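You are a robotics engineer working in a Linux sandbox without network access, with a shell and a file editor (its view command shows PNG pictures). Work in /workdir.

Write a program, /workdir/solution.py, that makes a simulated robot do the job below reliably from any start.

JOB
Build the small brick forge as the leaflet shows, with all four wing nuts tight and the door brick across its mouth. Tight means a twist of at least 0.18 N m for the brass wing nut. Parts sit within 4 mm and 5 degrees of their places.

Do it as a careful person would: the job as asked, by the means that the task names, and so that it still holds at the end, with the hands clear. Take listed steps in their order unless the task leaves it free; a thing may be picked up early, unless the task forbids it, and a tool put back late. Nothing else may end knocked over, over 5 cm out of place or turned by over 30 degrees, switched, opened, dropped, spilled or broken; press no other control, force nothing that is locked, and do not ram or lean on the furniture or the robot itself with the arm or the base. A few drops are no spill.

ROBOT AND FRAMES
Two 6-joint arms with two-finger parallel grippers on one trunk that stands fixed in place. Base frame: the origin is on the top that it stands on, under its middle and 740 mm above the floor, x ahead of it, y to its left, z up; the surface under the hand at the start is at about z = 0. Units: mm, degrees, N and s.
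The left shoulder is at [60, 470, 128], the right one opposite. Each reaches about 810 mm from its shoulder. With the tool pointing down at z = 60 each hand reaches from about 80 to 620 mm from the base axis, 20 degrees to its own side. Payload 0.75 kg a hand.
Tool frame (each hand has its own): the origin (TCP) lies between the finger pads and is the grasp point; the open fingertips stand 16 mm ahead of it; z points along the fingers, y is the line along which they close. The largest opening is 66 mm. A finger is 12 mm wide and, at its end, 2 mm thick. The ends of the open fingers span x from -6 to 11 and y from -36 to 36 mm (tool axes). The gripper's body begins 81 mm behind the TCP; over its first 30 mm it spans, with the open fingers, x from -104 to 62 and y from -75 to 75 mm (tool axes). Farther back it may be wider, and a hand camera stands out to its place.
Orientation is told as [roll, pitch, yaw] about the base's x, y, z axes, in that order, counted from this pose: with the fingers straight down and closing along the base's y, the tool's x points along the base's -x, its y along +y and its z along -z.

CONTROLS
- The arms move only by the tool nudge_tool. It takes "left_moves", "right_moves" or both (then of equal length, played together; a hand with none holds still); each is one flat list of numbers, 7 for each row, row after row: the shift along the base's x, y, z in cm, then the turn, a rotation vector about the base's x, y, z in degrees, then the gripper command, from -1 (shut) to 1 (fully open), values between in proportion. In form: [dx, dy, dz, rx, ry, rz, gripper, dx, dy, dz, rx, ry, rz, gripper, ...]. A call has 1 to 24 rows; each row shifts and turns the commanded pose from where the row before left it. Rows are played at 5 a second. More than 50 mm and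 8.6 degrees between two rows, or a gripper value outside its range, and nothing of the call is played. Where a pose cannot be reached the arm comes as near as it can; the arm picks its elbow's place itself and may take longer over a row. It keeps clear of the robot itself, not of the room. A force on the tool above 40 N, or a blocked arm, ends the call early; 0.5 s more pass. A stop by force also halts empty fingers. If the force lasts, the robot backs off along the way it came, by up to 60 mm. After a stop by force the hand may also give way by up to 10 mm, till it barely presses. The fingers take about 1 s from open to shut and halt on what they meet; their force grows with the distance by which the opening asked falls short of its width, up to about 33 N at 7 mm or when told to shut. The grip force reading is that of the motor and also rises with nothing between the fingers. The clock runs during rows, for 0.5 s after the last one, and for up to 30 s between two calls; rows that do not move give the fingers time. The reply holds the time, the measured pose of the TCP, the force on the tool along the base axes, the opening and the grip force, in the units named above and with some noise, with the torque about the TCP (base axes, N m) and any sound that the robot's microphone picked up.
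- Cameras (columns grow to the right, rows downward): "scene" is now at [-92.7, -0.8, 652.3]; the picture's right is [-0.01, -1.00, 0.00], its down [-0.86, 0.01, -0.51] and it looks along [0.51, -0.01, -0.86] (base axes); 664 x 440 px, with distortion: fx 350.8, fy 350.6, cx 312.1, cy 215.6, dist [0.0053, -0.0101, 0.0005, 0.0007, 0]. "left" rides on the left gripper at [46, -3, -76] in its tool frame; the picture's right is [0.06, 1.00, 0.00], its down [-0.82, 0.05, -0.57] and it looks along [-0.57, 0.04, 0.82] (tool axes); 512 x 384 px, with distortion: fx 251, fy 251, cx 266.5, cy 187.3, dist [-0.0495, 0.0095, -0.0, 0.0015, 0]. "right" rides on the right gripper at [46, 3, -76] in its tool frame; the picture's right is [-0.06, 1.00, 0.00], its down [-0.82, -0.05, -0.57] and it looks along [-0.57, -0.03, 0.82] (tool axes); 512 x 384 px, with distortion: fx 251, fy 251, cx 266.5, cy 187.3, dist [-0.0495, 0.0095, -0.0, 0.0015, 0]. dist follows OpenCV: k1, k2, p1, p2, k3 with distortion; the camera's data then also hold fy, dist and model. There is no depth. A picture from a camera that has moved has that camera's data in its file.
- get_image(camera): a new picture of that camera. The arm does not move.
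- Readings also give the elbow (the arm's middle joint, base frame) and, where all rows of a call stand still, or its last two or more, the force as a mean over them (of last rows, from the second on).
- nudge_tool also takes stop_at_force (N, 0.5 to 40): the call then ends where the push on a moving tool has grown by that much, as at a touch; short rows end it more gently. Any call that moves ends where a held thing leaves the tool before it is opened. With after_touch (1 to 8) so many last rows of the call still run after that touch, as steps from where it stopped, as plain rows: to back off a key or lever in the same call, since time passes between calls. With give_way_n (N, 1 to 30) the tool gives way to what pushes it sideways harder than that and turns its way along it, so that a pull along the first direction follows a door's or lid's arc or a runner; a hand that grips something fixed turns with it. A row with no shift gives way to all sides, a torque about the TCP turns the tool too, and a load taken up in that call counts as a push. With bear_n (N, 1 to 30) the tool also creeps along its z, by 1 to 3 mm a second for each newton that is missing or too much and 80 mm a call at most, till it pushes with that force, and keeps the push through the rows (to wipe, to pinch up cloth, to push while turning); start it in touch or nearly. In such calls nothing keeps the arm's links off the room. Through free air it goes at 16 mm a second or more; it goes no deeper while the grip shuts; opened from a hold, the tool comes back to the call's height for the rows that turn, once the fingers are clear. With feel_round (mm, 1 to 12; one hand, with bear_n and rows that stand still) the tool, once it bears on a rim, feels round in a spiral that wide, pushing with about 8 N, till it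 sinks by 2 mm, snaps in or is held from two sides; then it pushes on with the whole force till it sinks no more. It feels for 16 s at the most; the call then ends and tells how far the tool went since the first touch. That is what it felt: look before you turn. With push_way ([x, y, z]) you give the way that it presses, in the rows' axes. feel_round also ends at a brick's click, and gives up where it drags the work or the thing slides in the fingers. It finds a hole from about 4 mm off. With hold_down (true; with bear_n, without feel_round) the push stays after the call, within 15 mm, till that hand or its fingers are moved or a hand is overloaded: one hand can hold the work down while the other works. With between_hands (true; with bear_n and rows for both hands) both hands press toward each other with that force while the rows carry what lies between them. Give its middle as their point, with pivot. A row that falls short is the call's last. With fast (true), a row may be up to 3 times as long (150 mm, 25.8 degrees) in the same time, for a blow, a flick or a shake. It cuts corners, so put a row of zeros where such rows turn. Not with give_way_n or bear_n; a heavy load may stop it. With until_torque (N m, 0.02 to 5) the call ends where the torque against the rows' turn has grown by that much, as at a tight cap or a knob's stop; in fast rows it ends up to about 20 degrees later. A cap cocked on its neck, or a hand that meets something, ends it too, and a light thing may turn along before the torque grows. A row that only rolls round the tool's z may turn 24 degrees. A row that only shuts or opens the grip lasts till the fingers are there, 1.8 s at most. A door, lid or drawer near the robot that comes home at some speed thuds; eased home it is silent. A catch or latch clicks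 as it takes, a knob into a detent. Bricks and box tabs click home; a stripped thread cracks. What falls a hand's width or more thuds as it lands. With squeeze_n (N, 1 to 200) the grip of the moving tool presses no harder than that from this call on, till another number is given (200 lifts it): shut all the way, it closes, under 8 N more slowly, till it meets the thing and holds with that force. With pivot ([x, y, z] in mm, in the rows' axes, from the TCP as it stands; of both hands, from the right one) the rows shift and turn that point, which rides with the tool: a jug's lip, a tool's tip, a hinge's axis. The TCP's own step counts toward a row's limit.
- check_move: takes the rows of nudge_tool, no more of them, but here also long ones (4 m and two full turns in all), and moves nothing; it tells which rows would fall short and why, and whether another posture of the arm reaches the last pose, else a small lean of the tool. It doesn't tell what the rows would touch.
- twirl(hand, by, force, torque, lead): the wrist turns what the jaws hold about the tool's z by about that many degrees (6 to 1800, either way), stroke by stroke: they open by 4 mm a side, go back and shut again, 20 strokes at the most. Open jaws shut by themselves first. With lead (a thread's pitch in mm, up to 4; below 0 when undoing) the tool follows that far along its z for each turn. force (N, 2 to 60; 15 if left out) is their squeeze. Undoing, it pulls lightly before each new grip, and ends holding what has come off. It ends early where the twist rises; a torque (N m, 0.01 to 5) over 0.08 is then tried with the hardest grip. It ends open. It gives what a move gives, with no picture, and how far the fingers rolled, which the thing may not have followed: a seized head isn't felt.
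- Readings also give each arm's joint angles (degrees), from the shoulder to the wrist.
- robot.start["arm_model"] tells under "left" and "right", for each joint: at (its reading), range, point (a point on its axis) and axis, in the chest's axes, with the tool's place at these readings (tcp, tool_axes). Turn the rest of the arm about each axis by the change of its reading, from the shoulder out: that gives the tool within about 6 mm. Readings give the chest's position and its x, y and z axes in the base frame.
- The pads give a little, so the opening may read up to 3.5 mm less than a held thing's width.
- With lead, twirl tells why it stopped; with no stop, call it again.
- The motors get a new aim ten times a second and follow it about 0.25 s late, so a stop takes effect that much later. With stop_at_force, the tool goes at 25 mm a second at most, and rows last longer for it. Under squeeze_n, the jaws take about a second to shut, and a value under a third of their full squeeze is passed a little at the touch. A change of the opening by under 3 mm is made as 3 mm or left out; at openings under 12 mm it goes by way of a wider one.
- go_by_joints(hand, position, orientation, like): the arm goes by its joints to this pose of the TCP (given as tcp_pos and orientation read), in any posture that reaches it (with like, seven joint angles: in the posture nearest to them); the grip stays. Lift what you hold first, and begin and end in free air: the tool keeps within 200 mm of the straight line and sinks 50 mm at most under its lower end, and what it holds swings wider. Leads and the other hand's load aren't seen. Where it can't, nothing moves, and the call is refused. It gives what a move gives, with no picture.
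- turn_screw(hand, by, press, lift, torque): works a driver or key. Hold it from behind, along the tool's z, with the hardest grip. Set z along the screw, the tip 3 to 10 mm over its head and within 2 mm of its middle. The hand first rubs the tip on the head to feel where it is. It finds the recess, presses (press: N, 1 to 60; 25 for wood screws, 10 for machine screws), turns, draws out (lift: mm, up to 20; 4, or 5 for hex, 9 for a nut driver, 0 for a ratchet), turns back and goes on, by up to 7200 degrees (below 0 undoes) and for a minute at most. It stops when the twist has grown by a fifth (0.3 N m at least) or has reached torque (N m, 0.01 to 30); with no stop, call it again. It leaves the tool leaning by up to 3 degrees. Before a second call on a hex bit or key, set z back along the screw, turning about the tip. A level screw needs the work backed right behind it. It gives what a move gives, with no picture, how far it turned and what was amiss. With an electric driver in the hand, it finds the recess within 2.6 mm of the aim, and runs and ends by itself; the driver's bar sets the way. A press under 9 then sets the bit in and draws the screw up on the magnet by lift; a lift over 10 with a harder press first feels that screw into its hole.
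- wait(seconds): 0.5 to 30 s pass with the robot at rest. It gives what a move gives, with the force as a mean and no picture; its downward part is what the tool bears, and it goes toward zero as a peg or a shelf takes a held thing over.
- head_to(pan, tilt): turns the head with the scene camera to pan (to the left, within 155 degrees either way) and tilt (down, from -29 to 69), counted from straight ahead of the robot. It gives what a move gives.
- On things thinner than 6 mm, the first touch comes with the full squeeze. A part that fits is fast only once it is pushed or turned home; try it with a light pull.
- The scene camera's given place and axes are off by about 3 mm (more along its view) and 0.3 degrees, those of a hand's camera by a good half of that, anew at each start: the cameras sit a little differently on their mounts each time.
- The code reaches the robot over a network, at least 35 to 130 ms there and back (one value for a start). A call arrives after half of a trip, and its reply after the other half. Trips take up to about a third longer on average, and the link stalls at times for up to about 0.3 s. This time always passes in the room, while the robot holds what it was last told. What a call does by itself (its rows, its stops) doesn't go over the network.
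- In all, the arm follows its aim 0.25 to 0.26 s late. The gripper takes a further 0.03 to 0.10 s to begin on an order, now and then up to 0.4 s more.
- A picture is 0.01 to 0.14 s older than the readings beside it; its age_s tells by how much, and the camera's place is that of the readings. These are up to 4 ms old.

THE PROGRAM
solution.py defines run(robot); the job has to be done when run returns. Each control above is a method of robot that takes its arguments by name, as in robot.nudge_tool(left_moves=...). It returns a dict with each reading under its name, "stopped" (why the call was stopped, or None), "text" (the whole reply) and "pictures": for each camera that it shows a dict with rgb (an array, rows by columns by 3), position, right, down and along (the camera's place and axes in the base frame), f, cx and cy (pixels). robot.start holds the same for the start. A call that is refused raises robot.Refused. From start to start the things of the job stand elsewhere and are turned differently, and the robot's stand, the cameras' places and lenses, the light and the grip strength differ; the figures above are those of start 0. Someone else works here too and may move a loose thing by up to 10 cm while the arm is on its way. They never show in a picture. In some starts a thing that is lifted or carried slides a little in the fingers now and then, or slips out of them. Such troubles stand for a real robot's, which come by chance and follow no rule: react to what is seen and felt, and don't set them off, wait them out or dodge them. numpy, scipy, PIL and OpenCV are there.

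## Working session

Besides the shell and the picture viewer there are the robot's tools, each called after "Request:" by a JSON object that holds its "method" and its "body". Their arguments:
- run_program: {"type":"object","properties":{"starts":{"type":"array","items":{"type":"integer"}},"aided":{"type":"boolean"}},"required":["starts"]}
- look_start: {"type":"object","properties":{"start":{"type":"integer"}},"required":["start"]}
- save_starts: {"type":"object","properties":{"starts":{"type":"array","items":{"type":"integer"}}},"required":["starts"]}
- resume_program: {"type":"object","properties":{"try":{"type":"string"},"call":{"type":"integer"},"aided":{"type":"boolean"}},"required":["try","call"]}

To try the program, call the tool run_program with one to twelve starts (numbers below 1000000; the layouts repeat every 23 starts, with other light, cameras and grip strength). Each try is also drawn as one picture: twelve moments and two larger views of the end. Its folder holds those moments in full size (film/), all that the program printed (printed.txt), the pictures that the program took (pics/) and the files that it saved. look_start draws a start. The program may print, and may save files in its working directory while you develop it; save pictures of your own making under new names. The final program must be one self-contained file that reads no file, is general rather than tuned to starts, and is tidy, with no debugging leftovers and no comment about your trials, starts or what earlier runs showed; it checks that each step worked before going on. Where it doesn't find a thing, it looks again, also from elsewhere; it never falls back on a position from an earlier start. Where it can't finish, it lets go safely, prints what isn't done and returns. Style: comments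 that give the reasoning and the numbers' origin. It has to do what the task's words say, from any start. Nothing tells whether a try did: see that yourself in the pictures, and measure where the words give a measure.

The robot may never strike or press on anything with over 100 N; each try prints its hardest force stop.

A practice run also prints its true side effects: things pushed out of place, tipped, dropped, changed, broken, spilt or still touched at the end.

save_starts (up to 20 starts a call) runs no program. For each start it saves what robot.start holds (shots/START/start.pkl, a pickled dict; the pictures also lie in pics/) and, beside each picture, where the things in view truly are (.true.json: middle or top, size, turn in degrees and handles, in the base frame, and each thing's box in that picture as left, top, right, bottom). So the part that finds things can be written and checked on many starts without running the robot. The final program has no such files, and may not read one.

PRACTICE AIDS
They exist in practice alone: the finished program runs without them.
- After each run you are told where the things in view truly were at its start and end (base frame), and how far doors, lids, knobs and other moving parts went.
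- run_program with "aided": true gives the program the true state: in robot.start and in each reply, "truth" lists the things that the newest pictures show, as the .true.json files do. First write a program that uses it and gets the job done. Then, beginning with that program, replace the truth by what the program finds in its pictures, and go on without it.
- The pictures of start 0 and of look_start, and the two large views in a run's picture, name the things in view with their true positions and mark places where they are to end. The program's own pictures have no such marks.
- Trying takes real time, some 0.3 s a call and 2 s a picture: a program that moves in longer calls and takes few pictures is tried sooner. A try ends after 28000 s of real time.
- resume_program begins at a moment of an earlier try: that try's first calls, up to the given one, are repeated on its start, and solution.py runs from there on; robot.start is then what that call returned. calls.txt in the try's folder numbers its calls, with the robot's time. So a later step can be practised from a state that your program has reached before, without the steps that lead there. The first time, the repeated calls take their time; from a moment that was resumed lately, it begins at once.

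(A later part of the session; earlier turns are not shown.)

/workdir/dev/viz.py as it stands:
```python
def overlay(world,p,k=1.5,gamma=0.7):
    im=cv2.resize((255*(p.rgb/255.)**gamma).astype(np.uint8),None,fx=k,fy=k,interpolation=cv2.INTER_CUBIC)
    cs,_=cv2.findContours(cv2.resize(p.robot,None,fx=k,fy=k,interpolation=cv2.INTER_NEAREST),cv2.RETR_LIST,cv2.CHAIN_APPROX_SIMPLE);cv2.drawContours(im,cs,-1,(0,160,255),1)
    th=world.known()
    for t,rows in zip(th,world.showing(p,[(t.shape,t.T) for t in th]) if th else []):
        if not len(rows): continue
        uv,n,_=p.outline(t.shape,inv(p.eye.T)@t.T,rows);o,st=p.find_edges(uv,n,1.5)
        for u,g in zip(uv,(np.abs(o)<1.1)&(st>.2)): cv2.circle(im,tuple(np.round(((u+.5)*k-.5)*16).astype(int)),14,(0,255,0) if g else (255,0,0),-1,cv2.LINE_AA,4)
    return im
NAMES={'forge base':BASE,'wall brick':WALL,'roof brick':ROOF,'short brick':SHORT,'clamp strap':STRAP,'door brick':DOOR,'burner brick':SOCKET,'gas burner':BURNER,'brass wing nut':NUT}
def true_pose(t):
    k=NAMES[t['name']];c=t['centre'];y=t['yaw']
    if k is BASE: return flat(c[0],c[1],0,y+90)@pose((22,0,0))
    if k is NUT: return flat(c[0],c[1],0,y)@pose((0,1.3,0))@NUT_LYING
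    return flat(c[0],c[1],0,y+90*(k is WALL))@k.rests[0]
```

```bash
cd /workdir; grep -v -E "follow|settle|opening|shut" runs/018_start1/notes.txt | cut -c1-170 | head -150
```

```text
[388 0s] resumed 0.0999999999999659 /workdir/tmp/ck/017_start1_388.pkl
[388 0s] start foot [ 50.69  58.25 147.31] q6 -5.9 e6 -0.01 F [5.0, 6.0, 9.3] M [-0.17, 0.25, 0.02] w 31.8
[389 602s] turned 0 foot [ 50.67  58.46 147.22] q6 -5.9 e6 0.02 F [3.3, 4.4, -2.4] M [-0.04, -0.04, -0.07] w 31.8
[390 604s]   pull foot [ 50.31  57.65 154.95] q6 -6.0 e6 0.1 F [7.0, 10.7, 0.3] M [0.09, 0.02, 0.0] w 31.8
[391 606s]   press foot [ 50.19  57.24 148.8 ] q6 -5.9 e6 -0.1 F [-2.4, -3.1, 4.8] M [-0.21, 0.15, -0.01] w 31.8
[392 608s] turned 15 foot [ 50.12  57.8  148.94] q6 9.8 e6 0.18 F [-9.8, -13.1, -3.8] M [0.25, -0.13, 0.01] w 31.8
[393 610s]   pull foot [ 49.64  56.85 155.33] q6 9.8 e6 -0.0 F [6.2, 6.4, -1.1] M [-0.01, 0.08, -0.02] w 31.8
[394 611s]   press foot [ 50.02  57.61 147.57] q6 9.8 e6 0.02 F [-7.8, -9.7, -0.2] M [0.22, -0.06, 0.02] w 31.8
[395 613s] turned 30 foot [ 49.78  58.1  147.51] q6 25.5 e6 0.03 F [-7.9, -12.4, -5.0] M [0.25, -0.09, 0.09] w 31.8
[396 615s]   pull foot [ 49.7   58.03 147.12] q6 25.5 e6 -0.04 F [13.7, 20.0, 0.5] M [-0.24, 0.21, -0.04] w 31.8
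[397 617s]   press foot [ 49.71  57.9  147.4 ] q6 25.5 e6 -0.01 F [3.1, 5.6, 8.9] M [-0.09, 0.26, 0.02] w 31.8
[399 618s] look right corr [-0.1  0.1  0.1] 0.1 door b:0.90 strap:0.94 roof b:1.00 wall b:0.73 wing n:0.82(0.3,0.8) cpu 0.2
[399 618s] nut wing nut@[388.7 -31.7 146.7]/121
[400 619s] CHECKPOINT step 10 call 400
[404 625s] fork foot [ 51.19  58.92 154.63] q6 -65.1 e6 -0.16 F [10.4, 14.5, 4.7] M [-0.22, 0.12, -0.03] w 44.8
[406 627s] look right corr [ 0.2  0.  -0.5] 0.1 wing n:0.72 roof b:0.96 strap:1.00 roof b:0.33 wall b:0.72 base:1.00 wall b:1.00 cpu 0.2
[407 630s] stroke 0 None foot [ 53.01  55.98 164.7 ] q6 154.5 e6 0.2 F [-3.4, -3.5, -0.5] M [-0.06, 0.0, 0.02] w 16.6
[414 645s] stroke 1 None foot [ 51.27  59.73 158.68] q6 154.6 e6 0.38 F [6.2, 7.4, -5.6] M [-0.07, 0.03, 0.08] w 31.4
[421 660s] stroke 2 None foot [ 50.64  57.66 153.87] q6 155.1 e6 0.35 F [4.6, 6.6, 4.6] M [-0.31, 0.14, 0.04] w 16.6
[427 674s] stroke 3 None foot [ 48.71  59.43 149.53] q6 154.2 e6 0.32 F [5.5, 6.6, 0.8] M [-0.25, 0.05, 0.02] w 17.0
[433 688s] stroke 4 None foot [ 49.7   57.63 151.24] q6 155.3 e6 0.23 F [-0.5, -1.1, 0.6] M [-0.2, 0.05, 0.02] w 18.1
[439 699s] look right corr [ 0. -0.  0.] 0.1 wing n:0.30 strap:0.85 roof b:0.90 wall b:0.11 roof b:0.28 base:1.00 cpu 0.1
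[441 704s] stroke 5 None foot [ 54.92  58.72 158.87] q6 154.8 e6 0.43 F [-3.5, -6.4, -2.5] M [-0.04, -0.06, -0.02] w 16.6
[446 717s] stroke 6 None foot [ 51.15  57.11 146.48] q6 154.8 e6 0.27 F [-8.8, -14.2, -6.1] M [0.17, -0.16, 0.05] w 17.0
[453 732s] stroke 7 None foot [ 49.8   57.19 150.81] q6 155.0 e6 0.6 F [-1.3, -2.6, -0.5] M [-0.26, 0.12, -0.01] w 17.4
[461 748s] stroke 8 None foot [ 49.22  58.76 147.86] q6 154.4 e6 0.41 F [2.6, 3.6, -1.1] M [-0.08, -0.03, 0.02] w 16.3
[469 764s] stroke 9 None foot [ 50.89  58.33 142.76] q6 155.6 e6 -0.1 F [-0.1, 1.8, -2.2] M [0.03, -0.11, 0.01] w 17.8
[475 775s] look right corr [-0.1 -0.  -0. ] 0.0 wing n:0.35 strap:0.06 roof b:0.93 wall b:0.22 roof b:0.28 base:1.00 cpu 0.1
[475 775s] refind . wing nut@[388.8 -31.7 146.4]/121
[477 780s] stroke 10 None foot [ 50.71  59.02 160.14] q6 155.2 e6 0.09 F [2.3, 3.2, 2.4] M [-0.15, 0.2, 0.04] w 17.0
[485 796s]   !! nudge_tool stopped in row 13 (right hand): the torque grew by the amount asked; the commanded pose is now the measured one ['stopped in row 13 (right hand
[485 796s] stroke 11 stopped in row 13 (right hand): the torque grew by the amount asked; the commanded pose is now the measured one foot [ 50.72  57.7  142.83] q6 154.1 
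[486 798s]   tight 0 foot [ 50.77  57.14 142.96] q6 158.5 e6 0.6 F [-7.1, -9.3, -4.7] M [0.23, -0.16, 0.04] w 17.4
[492 810s]   !! nudge_tool stopped in row 6 (right hand): the torque grew by the amount asked; the commanded pose is now the measured one ['stopped in row 6 (right hand):
[492 810s] stroke 12 stopped in row 6 (right hand): the torque grew by the amount asked; the commanded pose is now the measured one foot [ 55.63  56.4  150.57] q6 -3.2 e6
[493 812s]   tight 0 foot [ 56.83  55.4  150.46] q6 1.1 e6 0.7 F [6.6, 8.0, 6.2] M [-0.22, 0.15, -0.03] w 17.4
[494 813s]   tight 1 foot [ 56.81  55.09 150.45] q6 6.2 e6 0.64 F [4.7, 5.4, 5.3] M [-0.27, 0.13, -0.01] w 17.4
[495 814s]   tight 2 foot [ 57.16  54.85 150.63] q6 11.2 e6 0.59 F [-3.4, -6.2, -0.5] M [0.1, 0.03, 0.06] w 17.4
[496 815s]   tight 3 foot [ 57.34  54.68 150.95] q6 16.1 e6 0.69 F [-1.4, -3.2, 0.4] M [-0.17, 0.0, -0.04] w 17.8
[497 816s]   tight 4 foot [ 57.85  54.2  151.17] q6 21.0 e6 0.78 F [3.2, 3.1, 3.3] M [-0.27, 0.08, -0.04] w 17.8
[498 818s]   tight 5 foot [ 59.03  54.21 150.59] q6 26.2 e6 0.6 F [7.1, 8.7, 9.5] M [-0.17, 0.2, -0.03] w 17.8
[499 819s]   tight 6 foot [ 59.42  53.79 150.67] q6 31.1 e6 0.7 F [1.8, 0.8, 1.1] M [0.0, -0.05, 0.03] w 17.8
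[500 820s]   tight 7 foot [ 59.62  53.27 150.66] q6 36.2 e6 0.57 F [-2.7, -6.6, -1.8] M [0.11, -0.1, 0.04] w 17.8
[501 821s]   tight 8 foot [ 59.93  52.79 150.56] q6 41.3 e6 0.56 F [4.4, 2.3, 4.5] M [-0.28, 0.09, 0.04] w 17.8
[502 822s]   tight 9 foot [ 60.64  52.19 150.56] q6 46.1 e6 0.7 F [-1.2, -3.7, -0.9] M [0.02, -0.1, 0.05] w 17.8
[503 824s]   tight 10 foot [ 61.67  51.07 150.34] q6 50.9 e6 0.87 F [6.3, 5.8, 4.8] M [-0.28, 0.12, 0.01] w 17.8
[504 825s]   tight 11 foot [ 61.9   50.85 149.53] q6 56.1 e6 0.76 F [-2.3, -5.2, -0.9] M [0.15, -0.21, 0.09] w 17.8
[505 826s]   tight 12 foot [ 62.51  50.22 149.81] q6 60.9 e6 0.88 F [-2.9, -7.9, -3.0] M [0.15, -0.19, 0.07] w 18.1
[506 827s]   tight 13 foot [ 62.61  49.4  149.88] q6 65.8 e6 0.98 F [-5.2, -11.1, -4.1] M [0.13, -0.19, 0.01] w 18.1
[507 828s]   tight 14 foot [ 63.15  48.36 149.45] q6 71.2 e6 0.64 F [3.8, 0.9, 4.5] M [0.02, 0.1, 0.05] w 18.1
[508 829s]   tight 15 foot [ 63.74  47.94 149.43] q6 75.8 e6 0.98 F [0.2, -4.5, 2.7] M [-0.02, -0.14, 0.04] w 18.5
[509 830s]   tight 16 foot [ 64.05  47.32 148.1 ] q6 81.1 e6 0.72 F [4.2, 0.3, 3.9] M [-0.22, 0.19, 0.06] w 18.5
[510 832s]   tight 17 foot [ 64.47  46.78 148.07] q6 85.5 e6 1.29 F [-0.7, -3.9, 3.1] M [0.06, -0.04, 0.09] w 18.9
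[511 833s]   tight 18 foot [ 62.86  47.   145.03] q6 91.0 e6 0.85 F [1.1, -0.7, 1.3] M [-0.32, 0.1, 0.06] w 18.5
[512 834s]   tight 19 foot [ 62.31  47.34 145.05] q6 96.2 e6 0.66 F [-2.1, -6.5, -1.4] M [0.0, -0.12, 0.06] w 18.9
[513 835s]   tight 20 foot [ 53.33  56.04 146.73] q6 101.5 e6 0.3 F [-0.7, -1.1, -0.1] M [-0.25, 0.11, -0.04] w 17.4
[514 836s]   tight 21 foot [ 53.52  57.54 147.03] q6 106.4 e6 0.4 F [-1.8, -2.1, -1.2] M [-0.11, 0.01, 0.02] w 17.4
[515 838s]   tight 22 foot [ 53.75  57.57 147.76] q6 111.3 e6 0.52 F [-2.7, -2.6, -1.1] M [-0.11, 0.03, -0.01] w 17.4
[516 839s]   tight 23 foot [ 53.74  57.48 146.97] q6 116.3 e6 0.5 F [6.6, 10.3, 3.6] M [-0.25, 0.15, -0.07] w 17.4
[517 840s]   tight 24 foot [ 53.75  57.78 147.57] q6 121.3 e6 0.47 F [-0.1, 1.3, -0.9] M [0.01, -0.04, 0.01] w 17.4
[518 841s]   tight 25 foot [ 53.75  57.67 147.67] q6 126.3 e6 0.56 F [-2.9, -3.0, -2.5] M [-0.01, -0.04, 0.0] w 17.8
[519 842s]   tight 26 foot [ 53.63  57.56 147.95] q6 131.2 e6 0.65 F [-1.9, -2.3, -0.9] M [-0.08, 0.03, 0.0] w 17.8
[520 844s]   tight 27 foot [ 53.42  57.76 148.06] q6 136.3 e6 0.51 F [-3.5, -2.8, -1.9] M [0.0, -0.02, 0.0] w 17.8
[521 845s]   tight 28 foot [ 53.53  57.77 148.17] q6 141.4 e6 0.38 F [-2.7, -3.4, -1.7] M [-0.03, 0.0, -0.01] w 17.8
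[522 846s]   tight 29 foot [ 52.95  58.6  146.08] q6 146.4 e6 0.43 F [-1.0, 0.4, -2.3] M [0.07, -0.12, 0.01] w 17.4
[523 847s]   tight 30 foot [ 52.96  58.29 146.27] q6 151.7 e6 0.1 F [-2.4, -2.5, -2.1] M [0.17, -0.17, 0.03] w 17.4
[531 862s]   !! nudge_tool stopped in row 6 (right hand): the torque grew by the amount asked; the commanded pose is now the measured one ['stopped in row 6 (right hand):
[531 862s] stroke 13 stopped in row 6 (right hand): the torque grew by the amount asked; the commanded pose is now the measured one foot [ 54.63  51.59 150.61] q6 17.2 e6
[532 863s]   tight 0 foot [ 54.96  51.37 150.5 ] q6 21.9 e6 0.29 F [0.2, -1.2, 0.1] M [0.02, 0.0, 0.03] w 16.6
[533 864s]   tight 1 foot [ 55.17  51.65 150.39] q6 27.1 e6 0.07 F [-7.6, -10.6, -4.0] M [0.26, -0.09, 0.09] w 16.6
[534 865s]   tight 2 foot [ 55.26  51.46 150.3 ] q6 32.2 e6 -0.09 F [-0.8, -3.4, -0.6] M [0.07, 0.01, 0.01] w 16.6
[535 866s]   tight 3 foot [ 55.49  51.37 150.1 ] q6 37.1 e6 0.09 F [4.8, 5.8, 5.1] M [-0.13, 0.2, 0.0] w 16.6
[536 868s]   tight 4 foot [ 55.45  51.29 150.11] q6 42.1 e6 0.07 F [1.7, 2.1, 2.9] M [-0.01, 0.1, 0.02] w 16.6
[537 869s]   tight 5 foot [ 55.69  50.66 150.39] q6 47.1 e6 0.09 F [4.1, 5.7, 3.8] M [-0.15, 0.21, 0.01] w 16.6
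[538 870s]   tight 6 foot [ 55.8   50.38 150.31] q6 52.0 e6 0.12 F [7.1, 8.8, 9.3] M [-0.24, 0.17, 0.01] w 17.0
[539 871s]   tight 7 foot [ 55.74  50.42 151.26] q6 56.9 e6 0.27 F [-1.2, -4.8, 0.3] M [-0.14, 0.01, -0.01] w 17.0
[540 872s]   tight 8 foot [ 56.27  49.94 150.16] q6 62.1 e6 0.1 F [5.1, 4.8, 5.5] M [-0.24, 0.2, 0.02] w 17.0
[541 874s]   tight 9 foot [ 56.17  49.88 149.99] q6 67.1 e6 0.03 F [3.4, 1.7, 3.8] M [-0.09, -0.04, 0.02] w 17.0
[542 875s]   tight 10 foot [ 56.49  49.48 149.99] q6 72.1 e6 0.09 F [4.5, 3.9, 4.8] M [-0.19, 0.19, 0.01] w 17.0
[543 876s]   tight 11 foot [ 56.48  49.69 149.6 ] q6 77.1 e6 0.01 F [3.8, 2.8, 4.8] M [-0.22, 0.19, 0.01] w 17.0
[544 877s]   tight 12 foot [ 56.48  49.57 149.48] q6 81.8 e6 0.34 F [4.7, 5.1, 4.7] M [-0.14, 0.19, -0.04] w 17.0
[545 878s]   tight 13 foot [ 56.17  49.68 149.28] q6 87.0 e6 0.14 F [5.1, 6.7, 6.2] M [-0.23, 0.18, -0.02] w 17.0
[546 880s]   tight 14 foot [ 56.07  50.23 148.82] q6 92.0 e6 0.12 F [7.6, 9.1, 7.8] M [-0.22, 0.13, -0.05] w 17.0
[547 881s]   tight 15 foot [ 53.31  52.57 149.16] q6 97.1 e6 0.08 F [-5.2, -7.3, -2.6] M [0.18, -0.1, 0.04] w 16.6
[548 882s]   tight 16 foot [ 53.17  53.11 148.18] q6 101.9 e6 0.28 F [-0.9, -1.2, -1.7] M [0.19, -0.12, -0.01] w 16.6
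[549 883s]   tight 17 foot [ 53.19  53.22 148.19] q6 107.3 e6 -0.12 F [-1.4, -2.9, -1.4] M [0.12, -0.07, 0.05] w 16.6
[550 884s]   tight 18 foot [ 53.08  53.2  148.27] q6 112.2 e6 -0.01 F [-3.5, -4.8, -2.9] M [0.27, -0.11, 0.03] w 16.6
[551 885s]   tight 19 foot [ 52.97  53.11 148.37] q6 117.1 e6 0.1 F [-4.4, -5.0, -1.7] M [0.21, -0.15, 0.05] w 16.6
[552 887s]   tight 20 foot [ 52.99  53.22 148.28] q6 122.2 e6 -0.03 F [4.3, 6.8, 3.7] M [-0.22, 0.1, -0.05] w 16.6
[553 888s]   tight 21 foot [ 53.07  53.43 148.09] q6 127.1 e6 0.08 F [0.9, 0.1, -0.6] M [0.04, 0.01, 0.04] w 16.6
[554 889s]   tight 22 foot [ 53.07  53.4  148.17] q6 132.0 e6 0.17 F [-3.9, -4.7, -2.5] M [0.22, -0.1, 0.07] w 16.6
[555 890s]   tight 23 foot [ 53.07  53.43 147.99] q6 137.2 e6 -0.06 F [3.1, 3.4, 2.1] M [-0.16, 0.09, 0.04] w 16.6
[556 891s]   tight 24 foot [ 53.07  53.44 147.89] q6 141.8 e6 0.32 F [-2.8, -5.1, -2.5] M [0.27, -0.09, 0.02] w 16.6
[557 892s]   tight 25 foot [ 52.66  53.2  147.86] q6 147.0 e6 0.17 F [-1.5, -2.3, -1.1] M [0.03, 0.01, 0.02] w 16.6
[558 894s]   tight 26 foot [ 52.53  53.51 147.97] q6 151.9 e6 0.26 F [-5.0, -8.3, -3.7] M [0.2, -0.11, 0.06] w 16.6
[565 907s]   !! nudge_tool stopped in row 6 (right hand): the torque grew by the amount asked; the commanded pose is now the measured one ['stopped in row 6 (right hand):
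[565 907s] stroke 14 stopped in row 6 (right hand): the torque grew by the amount asked; the commanded pose is now the measured one foot [ 52.9   60.55 143.79] q6 -1.3 e6
[566 908s]   tight 0 foot [ 53.3   59.53 142.96] q6 3.8 e6 -0.02 F [6.0, 7.6, 3.1] M [-0.2, 0.12, -0.03] w 18.1
[567 910s]   tight 1 foot [ 53.8   59.13 142.85] q6 7.6 e6 1.16 F [-5.1, -7.0, -0.4] M [0.14, -0.2, 0.18] w 17.8
[568 911s]   tight 2 foot [ 53.71  58.72 142.64] q6 10.3 e6 3.44 F [8.4, 10.1, 7.6] M [-0.29, 0.23, 0.54] w 18.9
[569 913s]   tight 3 foot [ 53.53  58.41 142.63] q6 15.3 e6 3.4 F [8.9, 10.7, 7.6] M [-0.27, 0.23, 0.55] w 19.2
[570 914s]   tight 4 foot [ 53.63  58.4  142.73] q6 19.6 e6 4.1 F [-2.3, -4.9, 0.4] M [0.01, -0.17, 0.62] w 18.9
[571 915s]   tight 5 foot [ 53.58  58.31 142.83] q6 24.1 e6 4.62 F [-4.6, -7.6, 0.9] M [-0.07, -0.11, 0.73] w 19.2
[572 916s]   tight 6 foot [ 53.51  58.16 142.89] q6 29.1 e6 4.66 F [-3.2, -6.0, 0.0] M [-0.05, -0.14, 0.82] w 19.2
[573 918s]   tight 7 foot [ 53.46  58.16 142.88] q6 33.3 e6 5.46 F [-4.1, -10.0, 0.0] M [0.02, -0.18, 0.84] w 19.2
[574 919s]   tight 8 foot [ 53.38  57.97 142.89] q6 38.0 e6 5.73 F [-0.1, -2.8, 0.6] M [0.05, -0.01, 0.98] w 19.6
[575 920s]   tight 9 foot [ 53.37  57.86 142.88] q6 42.5 e6 6.26 F [5.0, 3.2, 3.8] M [-0.43, 0.28, 0.96] w 20.0
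[576 921s]   tight 10 foot [ 53.47  58.06 143.08] q6 47.2 e6 6.5 F [7.1, 6.7, 6.6] M [-0.38, 0.32, 1.06] w 20.0
[577 922s]   tight 11 foot [ 53.48  58.07 143.09] q6 51.8 e6 6.92 F [1.6, 0.7, 1.1] M [0.02, -0.03, 1.09] w 20.4
[578 923s]   tight 12 foot [ 53.45  57.98 143.2 ] q6 56.2 e6 7.5 F [1.2, -1.6, 2.6] M [-0.13, -0.11, 1.13] w 20.4
[579 925s]   tight 13 foot [ 53.37  57.89 143.1 ] q6 61.1 e6 7.69 F [2.5, 0.1, 4.0] M [-0.3, 0.2, 1.25] w 20.7
[580 926s]   tight 14 foot [ 53.26  57.78 143.19] q6 65.4 e6 8.32 F [2.1, -0.1, 2.1] M [-0.18, -0.11, 1.32] w 21.1
[581 927s]   tight 15 foot [ 53.16  57.76 143.18] q6 69.9 e6 8.81 F [0.3, -3.7, -0.4] M [-0.09, -0.29, 1.4] w 21.1
[582 928s]   tight 16 foot [ 53.17  57.88 143.3 ] q6 74.4 e6 9.33 F [-8.7, -15.5, -1.8] M [0.08, -0.55, 1.45] w 21.1
[583 929s]   tight 17 foot [ 52.99  57.55 143.17] q6 79.3 e6 9.49 F [-0.6, -2.1, 1.9] M [-0.19, -0.06, 1.58] w 21.1
[584 931s]   tight 18 foot [ 52.78  57.46 142.97] q6 83.5 e6 10.2 F [-4.3, -10.4, 0.1] M [-0.03, -0.57, 1.64] w 21.1
[585 932s]   tight 19 foot [ 52.66  57.47 142.98] q6 87.9 e6 10.83 F [-5.5, -12.2, -0.4] M [-0.03, -0.63, 1.71] w 21.1
[586 933s]   tight 20 foot [ 52.59  57.23 142.95] q6 92.8 e6 10.98 F [2.8, -0.8, 4.4] M [-0.41, 0.02, 1.75] w 21.5
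[587 934s]   tight 21 foot [ 52.47  57.22 142.84] q6 97.1 e6 11.69 F [5.0, 1.8, 6.3] M [-0.61, -0.23, 1.81] w 21.5
[588 935s]   !! nudge_tool stopped in row 3 (right hand): the arm was blocked; the commanded pose is now the measured one ['stops so far: 1', 'stopped in row 3 (right han
[588 935s]   tight 22 foot [ 53.33  57.23 143.07] q6 97.1 e6 0.0 F [2.3, 3.5, 1.8] M [-0.35, 0.24, 0.57] w 20.0
[589 936s]   !! nudge_tool None ['stops so far: 1']
[589 936s]   tight 23 foot [ 53.35  57.22 143.06] q6 98.1 e6 3.98 F [5.5, 3.0, 1.4] M [-0.28, 0.05, 1.12] w 20.0
[590 938s]   !! nudge_tool None ['stops so far: 1']
[590 938s]   tight 24 foot [ 53.27  57.12 143.16] q6 101.0 e6 6.15 F [5.7, 3.9, 2.9] M [-0.44, 0.09, 1.44] w 21.1
[591 939s]   !! nudge_tool stopped in row 3 (right hand): the arm was blocked; the commanded pose is now the measured one ['stops so far: 2', 'stopped in row 3 (right han
[591 939s]   tight 25 foot [ 53.53  57.17 143.24] q6 98.9 e6 0.0 F [0.6, 0.0, 1.7] M [-0.07, -0.07, 0.7] w 18.9
[592 941s]   !! nudge_tool None ['stops so far: 2']
[592 941s]   tight 26 foot [ 53.2   57.17 143.23] q6 101.0 e6 2.9 F [-3.9, -7.9, -1.3] M [-0.04, -0.36, 0.99] w 20.0
[593 942s]   !! nudge_tool None ['stops so far: 2']
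[593 942s]   tight 27 foot [ 53.19  57.23 143.2 ] q6 103.2 e6 5.7 F [-1.3, -4.3, -0.5] M [-0.18, -0.34, 1.48] w 20.7
[594 944s]   !! nudge_tool stopped in row 3 (right hand): the arm was blocked; the commanded pose is now the measured one ['stops so far: 3', 'stopped in row 3 (right han
[594 944s]   tight 28 foot [ 53.37  57.16 143.35] q6 102.0 e6 0.0 F [-0.6, -2.7, -0.2] M [0.01, -0.1, 0.75] w 20.0
[595 945s]   !! nudge_tool None ['stops so far: 3']
[595 945s]   tight 29 foot [ 53.28  57.04 143.34] q6 103.0 e6 3.98 F [7.5, 7.5, 6.4] M [-0.48, 0.19, 1.18] w 20.0
[596 946s]   !! nudge_tool None ['stops so far: 3']
[596 946s]   tight 30 foot [ 53.59  57.03 143.43] q6 106.2 e6 5.81 F [-3.3, -8.5, -0.8] M [-0.17, -0.36, 1.56] w 21.5
[597 948s]   !! nudge_tool stopped in row 3 (right hand): the arm was blocked; the commanded pose is now the measured one ['stops so far: 4', 'stopped in row 3 (right han
[597 948s]   tight 31 foot [ 53.32  57.   143.52] q6 103.7 e6 0.0 F [-1.5, -1.6, 0.0] M [0.0, -0.14, 0.75] w 19.2
[598 949s]   !! nudge_tool None ['stops so far: 4']
[598 949s]   tight 32 foot [ 53.24  56.89 143.41] q6 105.2 e6 3.46 F [6.0, 5.5, 5.8] M [-0.43, 0.2, 1.1] w 20.0
[599 950s]   !! nudge_tool None ['stops so far: 4']
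[599 950s]   tight 33 foot [ 53.45  56.97 143.6 ] q6 108.3 e6 5.38 F [-3.1, -8.7, 0.3] M [-0.2, -0.31, 1.46] w 21.5
[600 952s]   !! nudge_tool stopped in row 3 (right hand): the arm was blocked; the commanded pose is now the measured one ['stops so far: 5', 'stopped in row 3 (right han
[600 952s]   tight 34 foot [ 52.97  57.02 143.57] q6 105.3 e6 0.0 F [-1.8, -2.9, -0.3] M [0.0, 0.03, 0.72] w 19.2
[601 953s]   !! nudge_tool None ['stops so far: 5']
[601 953s]   tight 35 foot [ 52.99  56.9  143.56] q6 106.9 e6 3.37 F [2.7, -0.4, 0.9] M [-0.22, 0.12, 1.11] w 20.0
[602 954s]   !! nudge_tool None ['stops so far: 5']
[602 954s]   tight 36 foot [ 52.5   56.73 143.47] q6 109.7 e6 5.6 F [9.0, 8.1, 9.5] M [-0.52, 0.41, 1.47] w 21.5
[603 956s]   !! nudge_tool stopped in row 3 (right hand): the arm was blocked; the commanded pose is now the measured one ['stops so far: 6', 'stopped in row 3 (right han
```

```bash
cd /workdir; ls; wc -l src/*; ls dev; cat dev/mk.sh; cat dev/harness.py
```

```text
dev
pics
runs
shots
solution.py
src
start0
tmp
   12 src/00_head.py
  198 src/10_geometry.py
   73 src/20_parts.py
  130 src/30_picture.py
  251 src/40_arm.py
  370 src/50_world.py
  291 src/60_plan.py
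  315 src/70_job.py
 1640 total
ba.py
ba2.py
ba3.py
ba4.py
ba5.py
base.py
cal.py
cal2.py
cal3.py
cal4.py
cal5.py
col.py
e1.py
fin.py
fin2.py
fin3.py
harness.py
hold.py
kin.py
lf.py
lf2.py
mk.sh
mv.py
t_dbg.py
t_detect.py
t_ik.py
t_ik2.py
t_plan.py
t_sag.py
tools.py
viz.py
x1.py
x2.py
x3.py
xlib.py
#!/bin/bash
# mk.sh [LAST] [experiment]  -> development build;  mk.sh final -> clean build
cd /workdir
python3 - "$@" <<'P'
import glob,sys
src='\n\n'.join(open(f).read().rstrip('\n')+'\n' for f in sorted(glob.glob('src/*.py')))
if sys.argv[1:2]!=['final']:
    src+=f"\nLAST={sys.argv[1] if len(sys.argv)>1 else 99}\nEXPERIMENT={('/workdir/dev/'+sys.argv[2] if len(sys.argv)>2 else None)!r}\n"+open('dev/harness.py').read()
open('solution.py','w').write(src);compile(src,'s','exec')
P

# ======================= development harness =======================
import pickle, os, time, traceback, glob
np.set_printoptions(precision=2, suppress=True, linewidth=200)
exec(open('/workdir/dev/viz.py').read())
class Dev:
    calls = 0; t = 0; depth = 0; job = None; frozen = None
def say(*a):
    with open('notes.txt', 'a') as f: print(f'[{Dev.calls} {Dev.t:.0f}s]' + '  ' * Dev.depth, *a, file=f)
class Spy:
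    def __init__(s, robot): s.robot = robot; s.start = robot.start; s.Refused = robot.Refused
    def __getattr__(s, name):
        def f(**k):
            r = getattr(s.robot, name)(**k); Dev.calls += 1; Dev.t = r.get('time_s', Dev.t); Dev.last = r
            extra = [l for l in r['text'].split('\n') if not l.startswith(('left_', 'right_', 'chest', 'head pan', 'time_s', 'taken')) and 'allow a turn' not in l and l.strip()]
            if extra or r['stopped']: say('  !!', name, r['stopped'], str(extra)[:400])
            if name == 'get_image':
                with open('pics.pkl', 'ab') as g: pickle.dump((Dev.calls, k['camera'], {a: b for a, b in r['pictures'][k['camera']].items() if a != 'rgb'}, r.get('truth'), snapshot(Dev.job) if os.path.exists('/workdir/dev/SNAP') else None), g)
            return r
        return f
def brief(a):
    if isinstance(a, Arm): return a.side
    if isinstance(a, Node): return f'{a.kind.name}@{a.T[:3,3].round(1)}/{yaw_of(a.T):.0f}' if a.local is not None else a.kind.name
    if isinstance(a, Kind): return a.name
    if isinstance(a, Stop): return f'Stop({a.arm.side} {brief(a.tool)} o{a.opening:.0f} d{a.drop})'
    if isinstance(a, Goal): return f'Goal({brief(a.T)} {a.final})'
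    if isinstance(a, np.ndarray) and a.shape == (4, 4): return f'<{a[:3,3].round(1)} y{yaw_of(a):.0f} t{tilt_of(a):.0f}>'
    if isinstance(a, Picture) or callable(a): return '.'
    if isinstance(a, (list, tuple)): return '[' + ','.join(brief(x) for x in a[:6]) + ']'
    return str(a)[:70]
def trace(cls, name):
    f = getattr(cls, name)
    def g(self, *a, **k):
        say(name, *[brief(x) for x in a]); Dev.depth += 1
        try: return f(self, *a, **k)
        except Trouble as e:
            if not hasattr(e, 'told'): e.told = 1; say('TROUBLE', e)
            raise
        finally: Dev.depth -= 1
    setattr(cls, name, g)
for n, f in list(vars(Job).items()):
    if callable(f) and n not in ('__init__', 'look', 'missing', 'make_way', 'park', 'check_load', 'rise', 'build', 'travel', 'loose', 'seen'): trace(Job, n)
def wrap(cls, name):
    def deco(h):
        f = getattr(cls, name); setattr(cls, name, lambda self, *a, **k: h(f, self, *a, **k))
    return deco
def shot(w, p, tag=''):
    os.makedirs('ov', exist_ok=True); cv2.imwrite(f'ov/{Dev.calls:04d}{tag}.jpg', overlay(w, p)[:, :, ::-1], [1, 88])
@wrap(World, 'look')
def _(f, w, cam):
    before = {t: t.local.copy() for t in w.known()}; arm = w.eyes[cam].parent; t0 = time.process_time()
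    T0 = arm.T; p = f(w, cam)
    txt = ' '.join(f'{t.kind.name[:6]}{"*" if t.parent in w.arms else ""}:{s:.2f}' + (f'({gap(before[t], t.local)[0]:.1f},{gap(before[t], t.local)[1]:.1f})' if max(gap(before[t], t.local)) > 0.5 else '') for t, s in p.supports.items())
    say('look', cam, f'corr {twist_between(T0, arm.T)[:3].round(1)} {gap(T0, arm.T)[1]:.1f}' if cam != 'scene' else '', txt, f'cpu {time.process_time() - t0:.1f}')
    shot(w, p); return p
@wrap(World, 'detect')
def _(f, w, p, kinds, *a, **k):
    t0 = time.process_time(); r = f(w, p, kinds, *a, **k)
    if r: say('found', [(brief(t), round(float(t.merit), 2)) for t in r], f'cpu {time.process_time() - t0:.1f}'); shot(w, p, 'd')
    return r
@wrap(Arm, 'settle')
def _(f, arm, goal, slack, point=(0, 0, 0), **k):
    c = Dev.calls; m0 = arm.miss(goal, point); r = f(arm, goal, slack, point, **k)
    say('settle', (m0 / [1, 1, 1, DEG, DEG, DEG]).round(1), '->', (arm.miss(goal, point) / [1, 1, 1, DEG, DEG, DEG]).round(2), Dev.calls - c, 'calls'); return r
@wrap(Arm, 'follow')
def _(f, arm, path, pace=40, free=True):
    q0 = arm.q.copy(); f(arm, path, pace, free)
    with open('moves.pkl', 'ab') as g: pickle.dump(dict(call=Dev.calls, side=arm.side, q0=q0, path=path, aim=arm.aim, q=arm.q, free=free, pace=pace, load=arm.load and arm.load.kind.name, com=arm.load and arm.load.local[:3, 3], F=arm.reply[arm.side + '_contact_force']), g)
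    if pace != 40: say('follow', len(path), pace, '' if free else 'contact', 'lag', twist_between(arm.T, arm.tool_at(path[-1]))[:3].round(1), 'at', arm.T[:3, 3].round(1), 'q3', round(arm.q[2]), 'F', arm.reply[arm.side + '_contact_force'], 'w', arm.width)
@wrap(Arm, 'set_opening')
def _(f, arm, *a, **k):
    f(arm, *a, **k); say('opening', a, arm.width, arm.reply[arm.side + '_grasp_force'])
@wrap(Planner, 'route')
def _(f, pl, *a):
    t0 = time.process_time(); r = f(pl, *a); say('route', brief(r), f'cpu {time.process_time() - t0:.1f}'); return r
@wrap(Job, 'step')
def _(f, job, number):
    checkpoint(job, number)
    if number >= LAST: raise SystemExit
    return f(job, number)
def snapshot(job):
    w = job.world; ix = lambda n: None if n is None else w.nodes.index(n)
    nodes = [{k: (('#', ix(v)) if isinstance(v, (Node, Arm)) else v) for k, v in vars(n).items() if k not in ('robot', 'kind', 'shape', 'reply')} for n in w.nodes]
    return pickle.dumps(dict(nodes=nodes, P=w.P, rack=w.rack, last_view=w.last_view, done={k: ix(v) for k, v in job.done.items()}, calls=Dev.calls))
def restore(job, blob):
    d = pickle.loads(blob); w = job.world
    for n, s in zip(w.nodes, d['nodes']):
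        for k, v in s.items(): setattr(n, k, w.nodes[v[1]] if isinstance(v, tuple) and len(v) == 2 and v[0] == '#' else v)
    w.P, w.rack, w.last_view = d['P'], d['rack'], d['last_view']
    job.done = {k: w.nodes[v] for k, v in d['done'].items()}; Dev.calls = d['calls']
def checkpoint(job, number):
    r = job.robot.wait(seconds=0.5)
    os.makedirs('/workdir/tmp/ck', exist_ok=True)
    key = '_'.join(str(v) for v in [r['time_s']] + [round(x) for x in r['left_tcp_pos'] + r['right_tcp_pos']])
    pickle.dump((number, snapshot(job), r['time_s'], r['left_tcp_pos'] + r['right_tcp_pos']), open(f'/workdir/tmp/ck/{os.path.basename(os.getcwd())}_{Dev.calls}.pkl', 'wb'))
    say('CHECKPOINT step', number, 'call', Dev.calls)
def resume(robot):
    s = robot.start; best = None
    for f in glob.glob('/workdir/tmp/ck/*.pkl'):
        number, blob, t, pos = pickle.load(open(f, 'rb'))
        d = abs(t - s['time_s']) + np.abs(np.array(pos) - (s['left_tcp_pos'] + s['right_tcp_pos'])).max()
        if best is None or d < best[0]: best = d, number, blob, f
    first = pickle.load(open('/workdir/shots/0/start.pkl', 'rb')); robot.start = dict(s, pictures=first['pictures'])
    job = Job(robot); restore(job, best[2]); say('resumed', best[0], best[3])
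    for a in job.world.arms:
        a.read(s)
        if hasattr(a, 'bias'): a.forget_aim(); del a.bias
    return job, best[1]
real_run = globals().get('run')
def run(robot):
    robot = Spy(robot); t0 = time.process_time()
    try:
        if robot.start['time_s'] > 1:
            job, number = resume(robot); Dev.job = job
            if EXPERIMENT: exec(open(EXPERIMENT).read(), globals()); experiment(job)
            else:
                for n in range(number, len(STEPS)): job.step(n)
                if hasattr(job, 'finish'): job.finish()
        elif real_run:
            init = Job.__init__
            def hook(s, *a): init(s, *a); Dev.job = s
            Job.__init__ = hook; real_run(robot)
        else:
            Dev.job = job = Job(robot); job.build()
    except SystemExit: pass
    except BaseException:
        say(traceback.format_exc()); print(traceback.format_exc()[-700:])
    w = Dev.job.world
    say('END', [(brief(t), t.built_in) for t in w.known()]); print('calls', Dev.calls, 'time', Dev.t, 'cpu', round(time.process_time() - t0), 'done', len(Dev.job.done), 'troubles', open('notes.txt').read().count('TROUBLE'))
```

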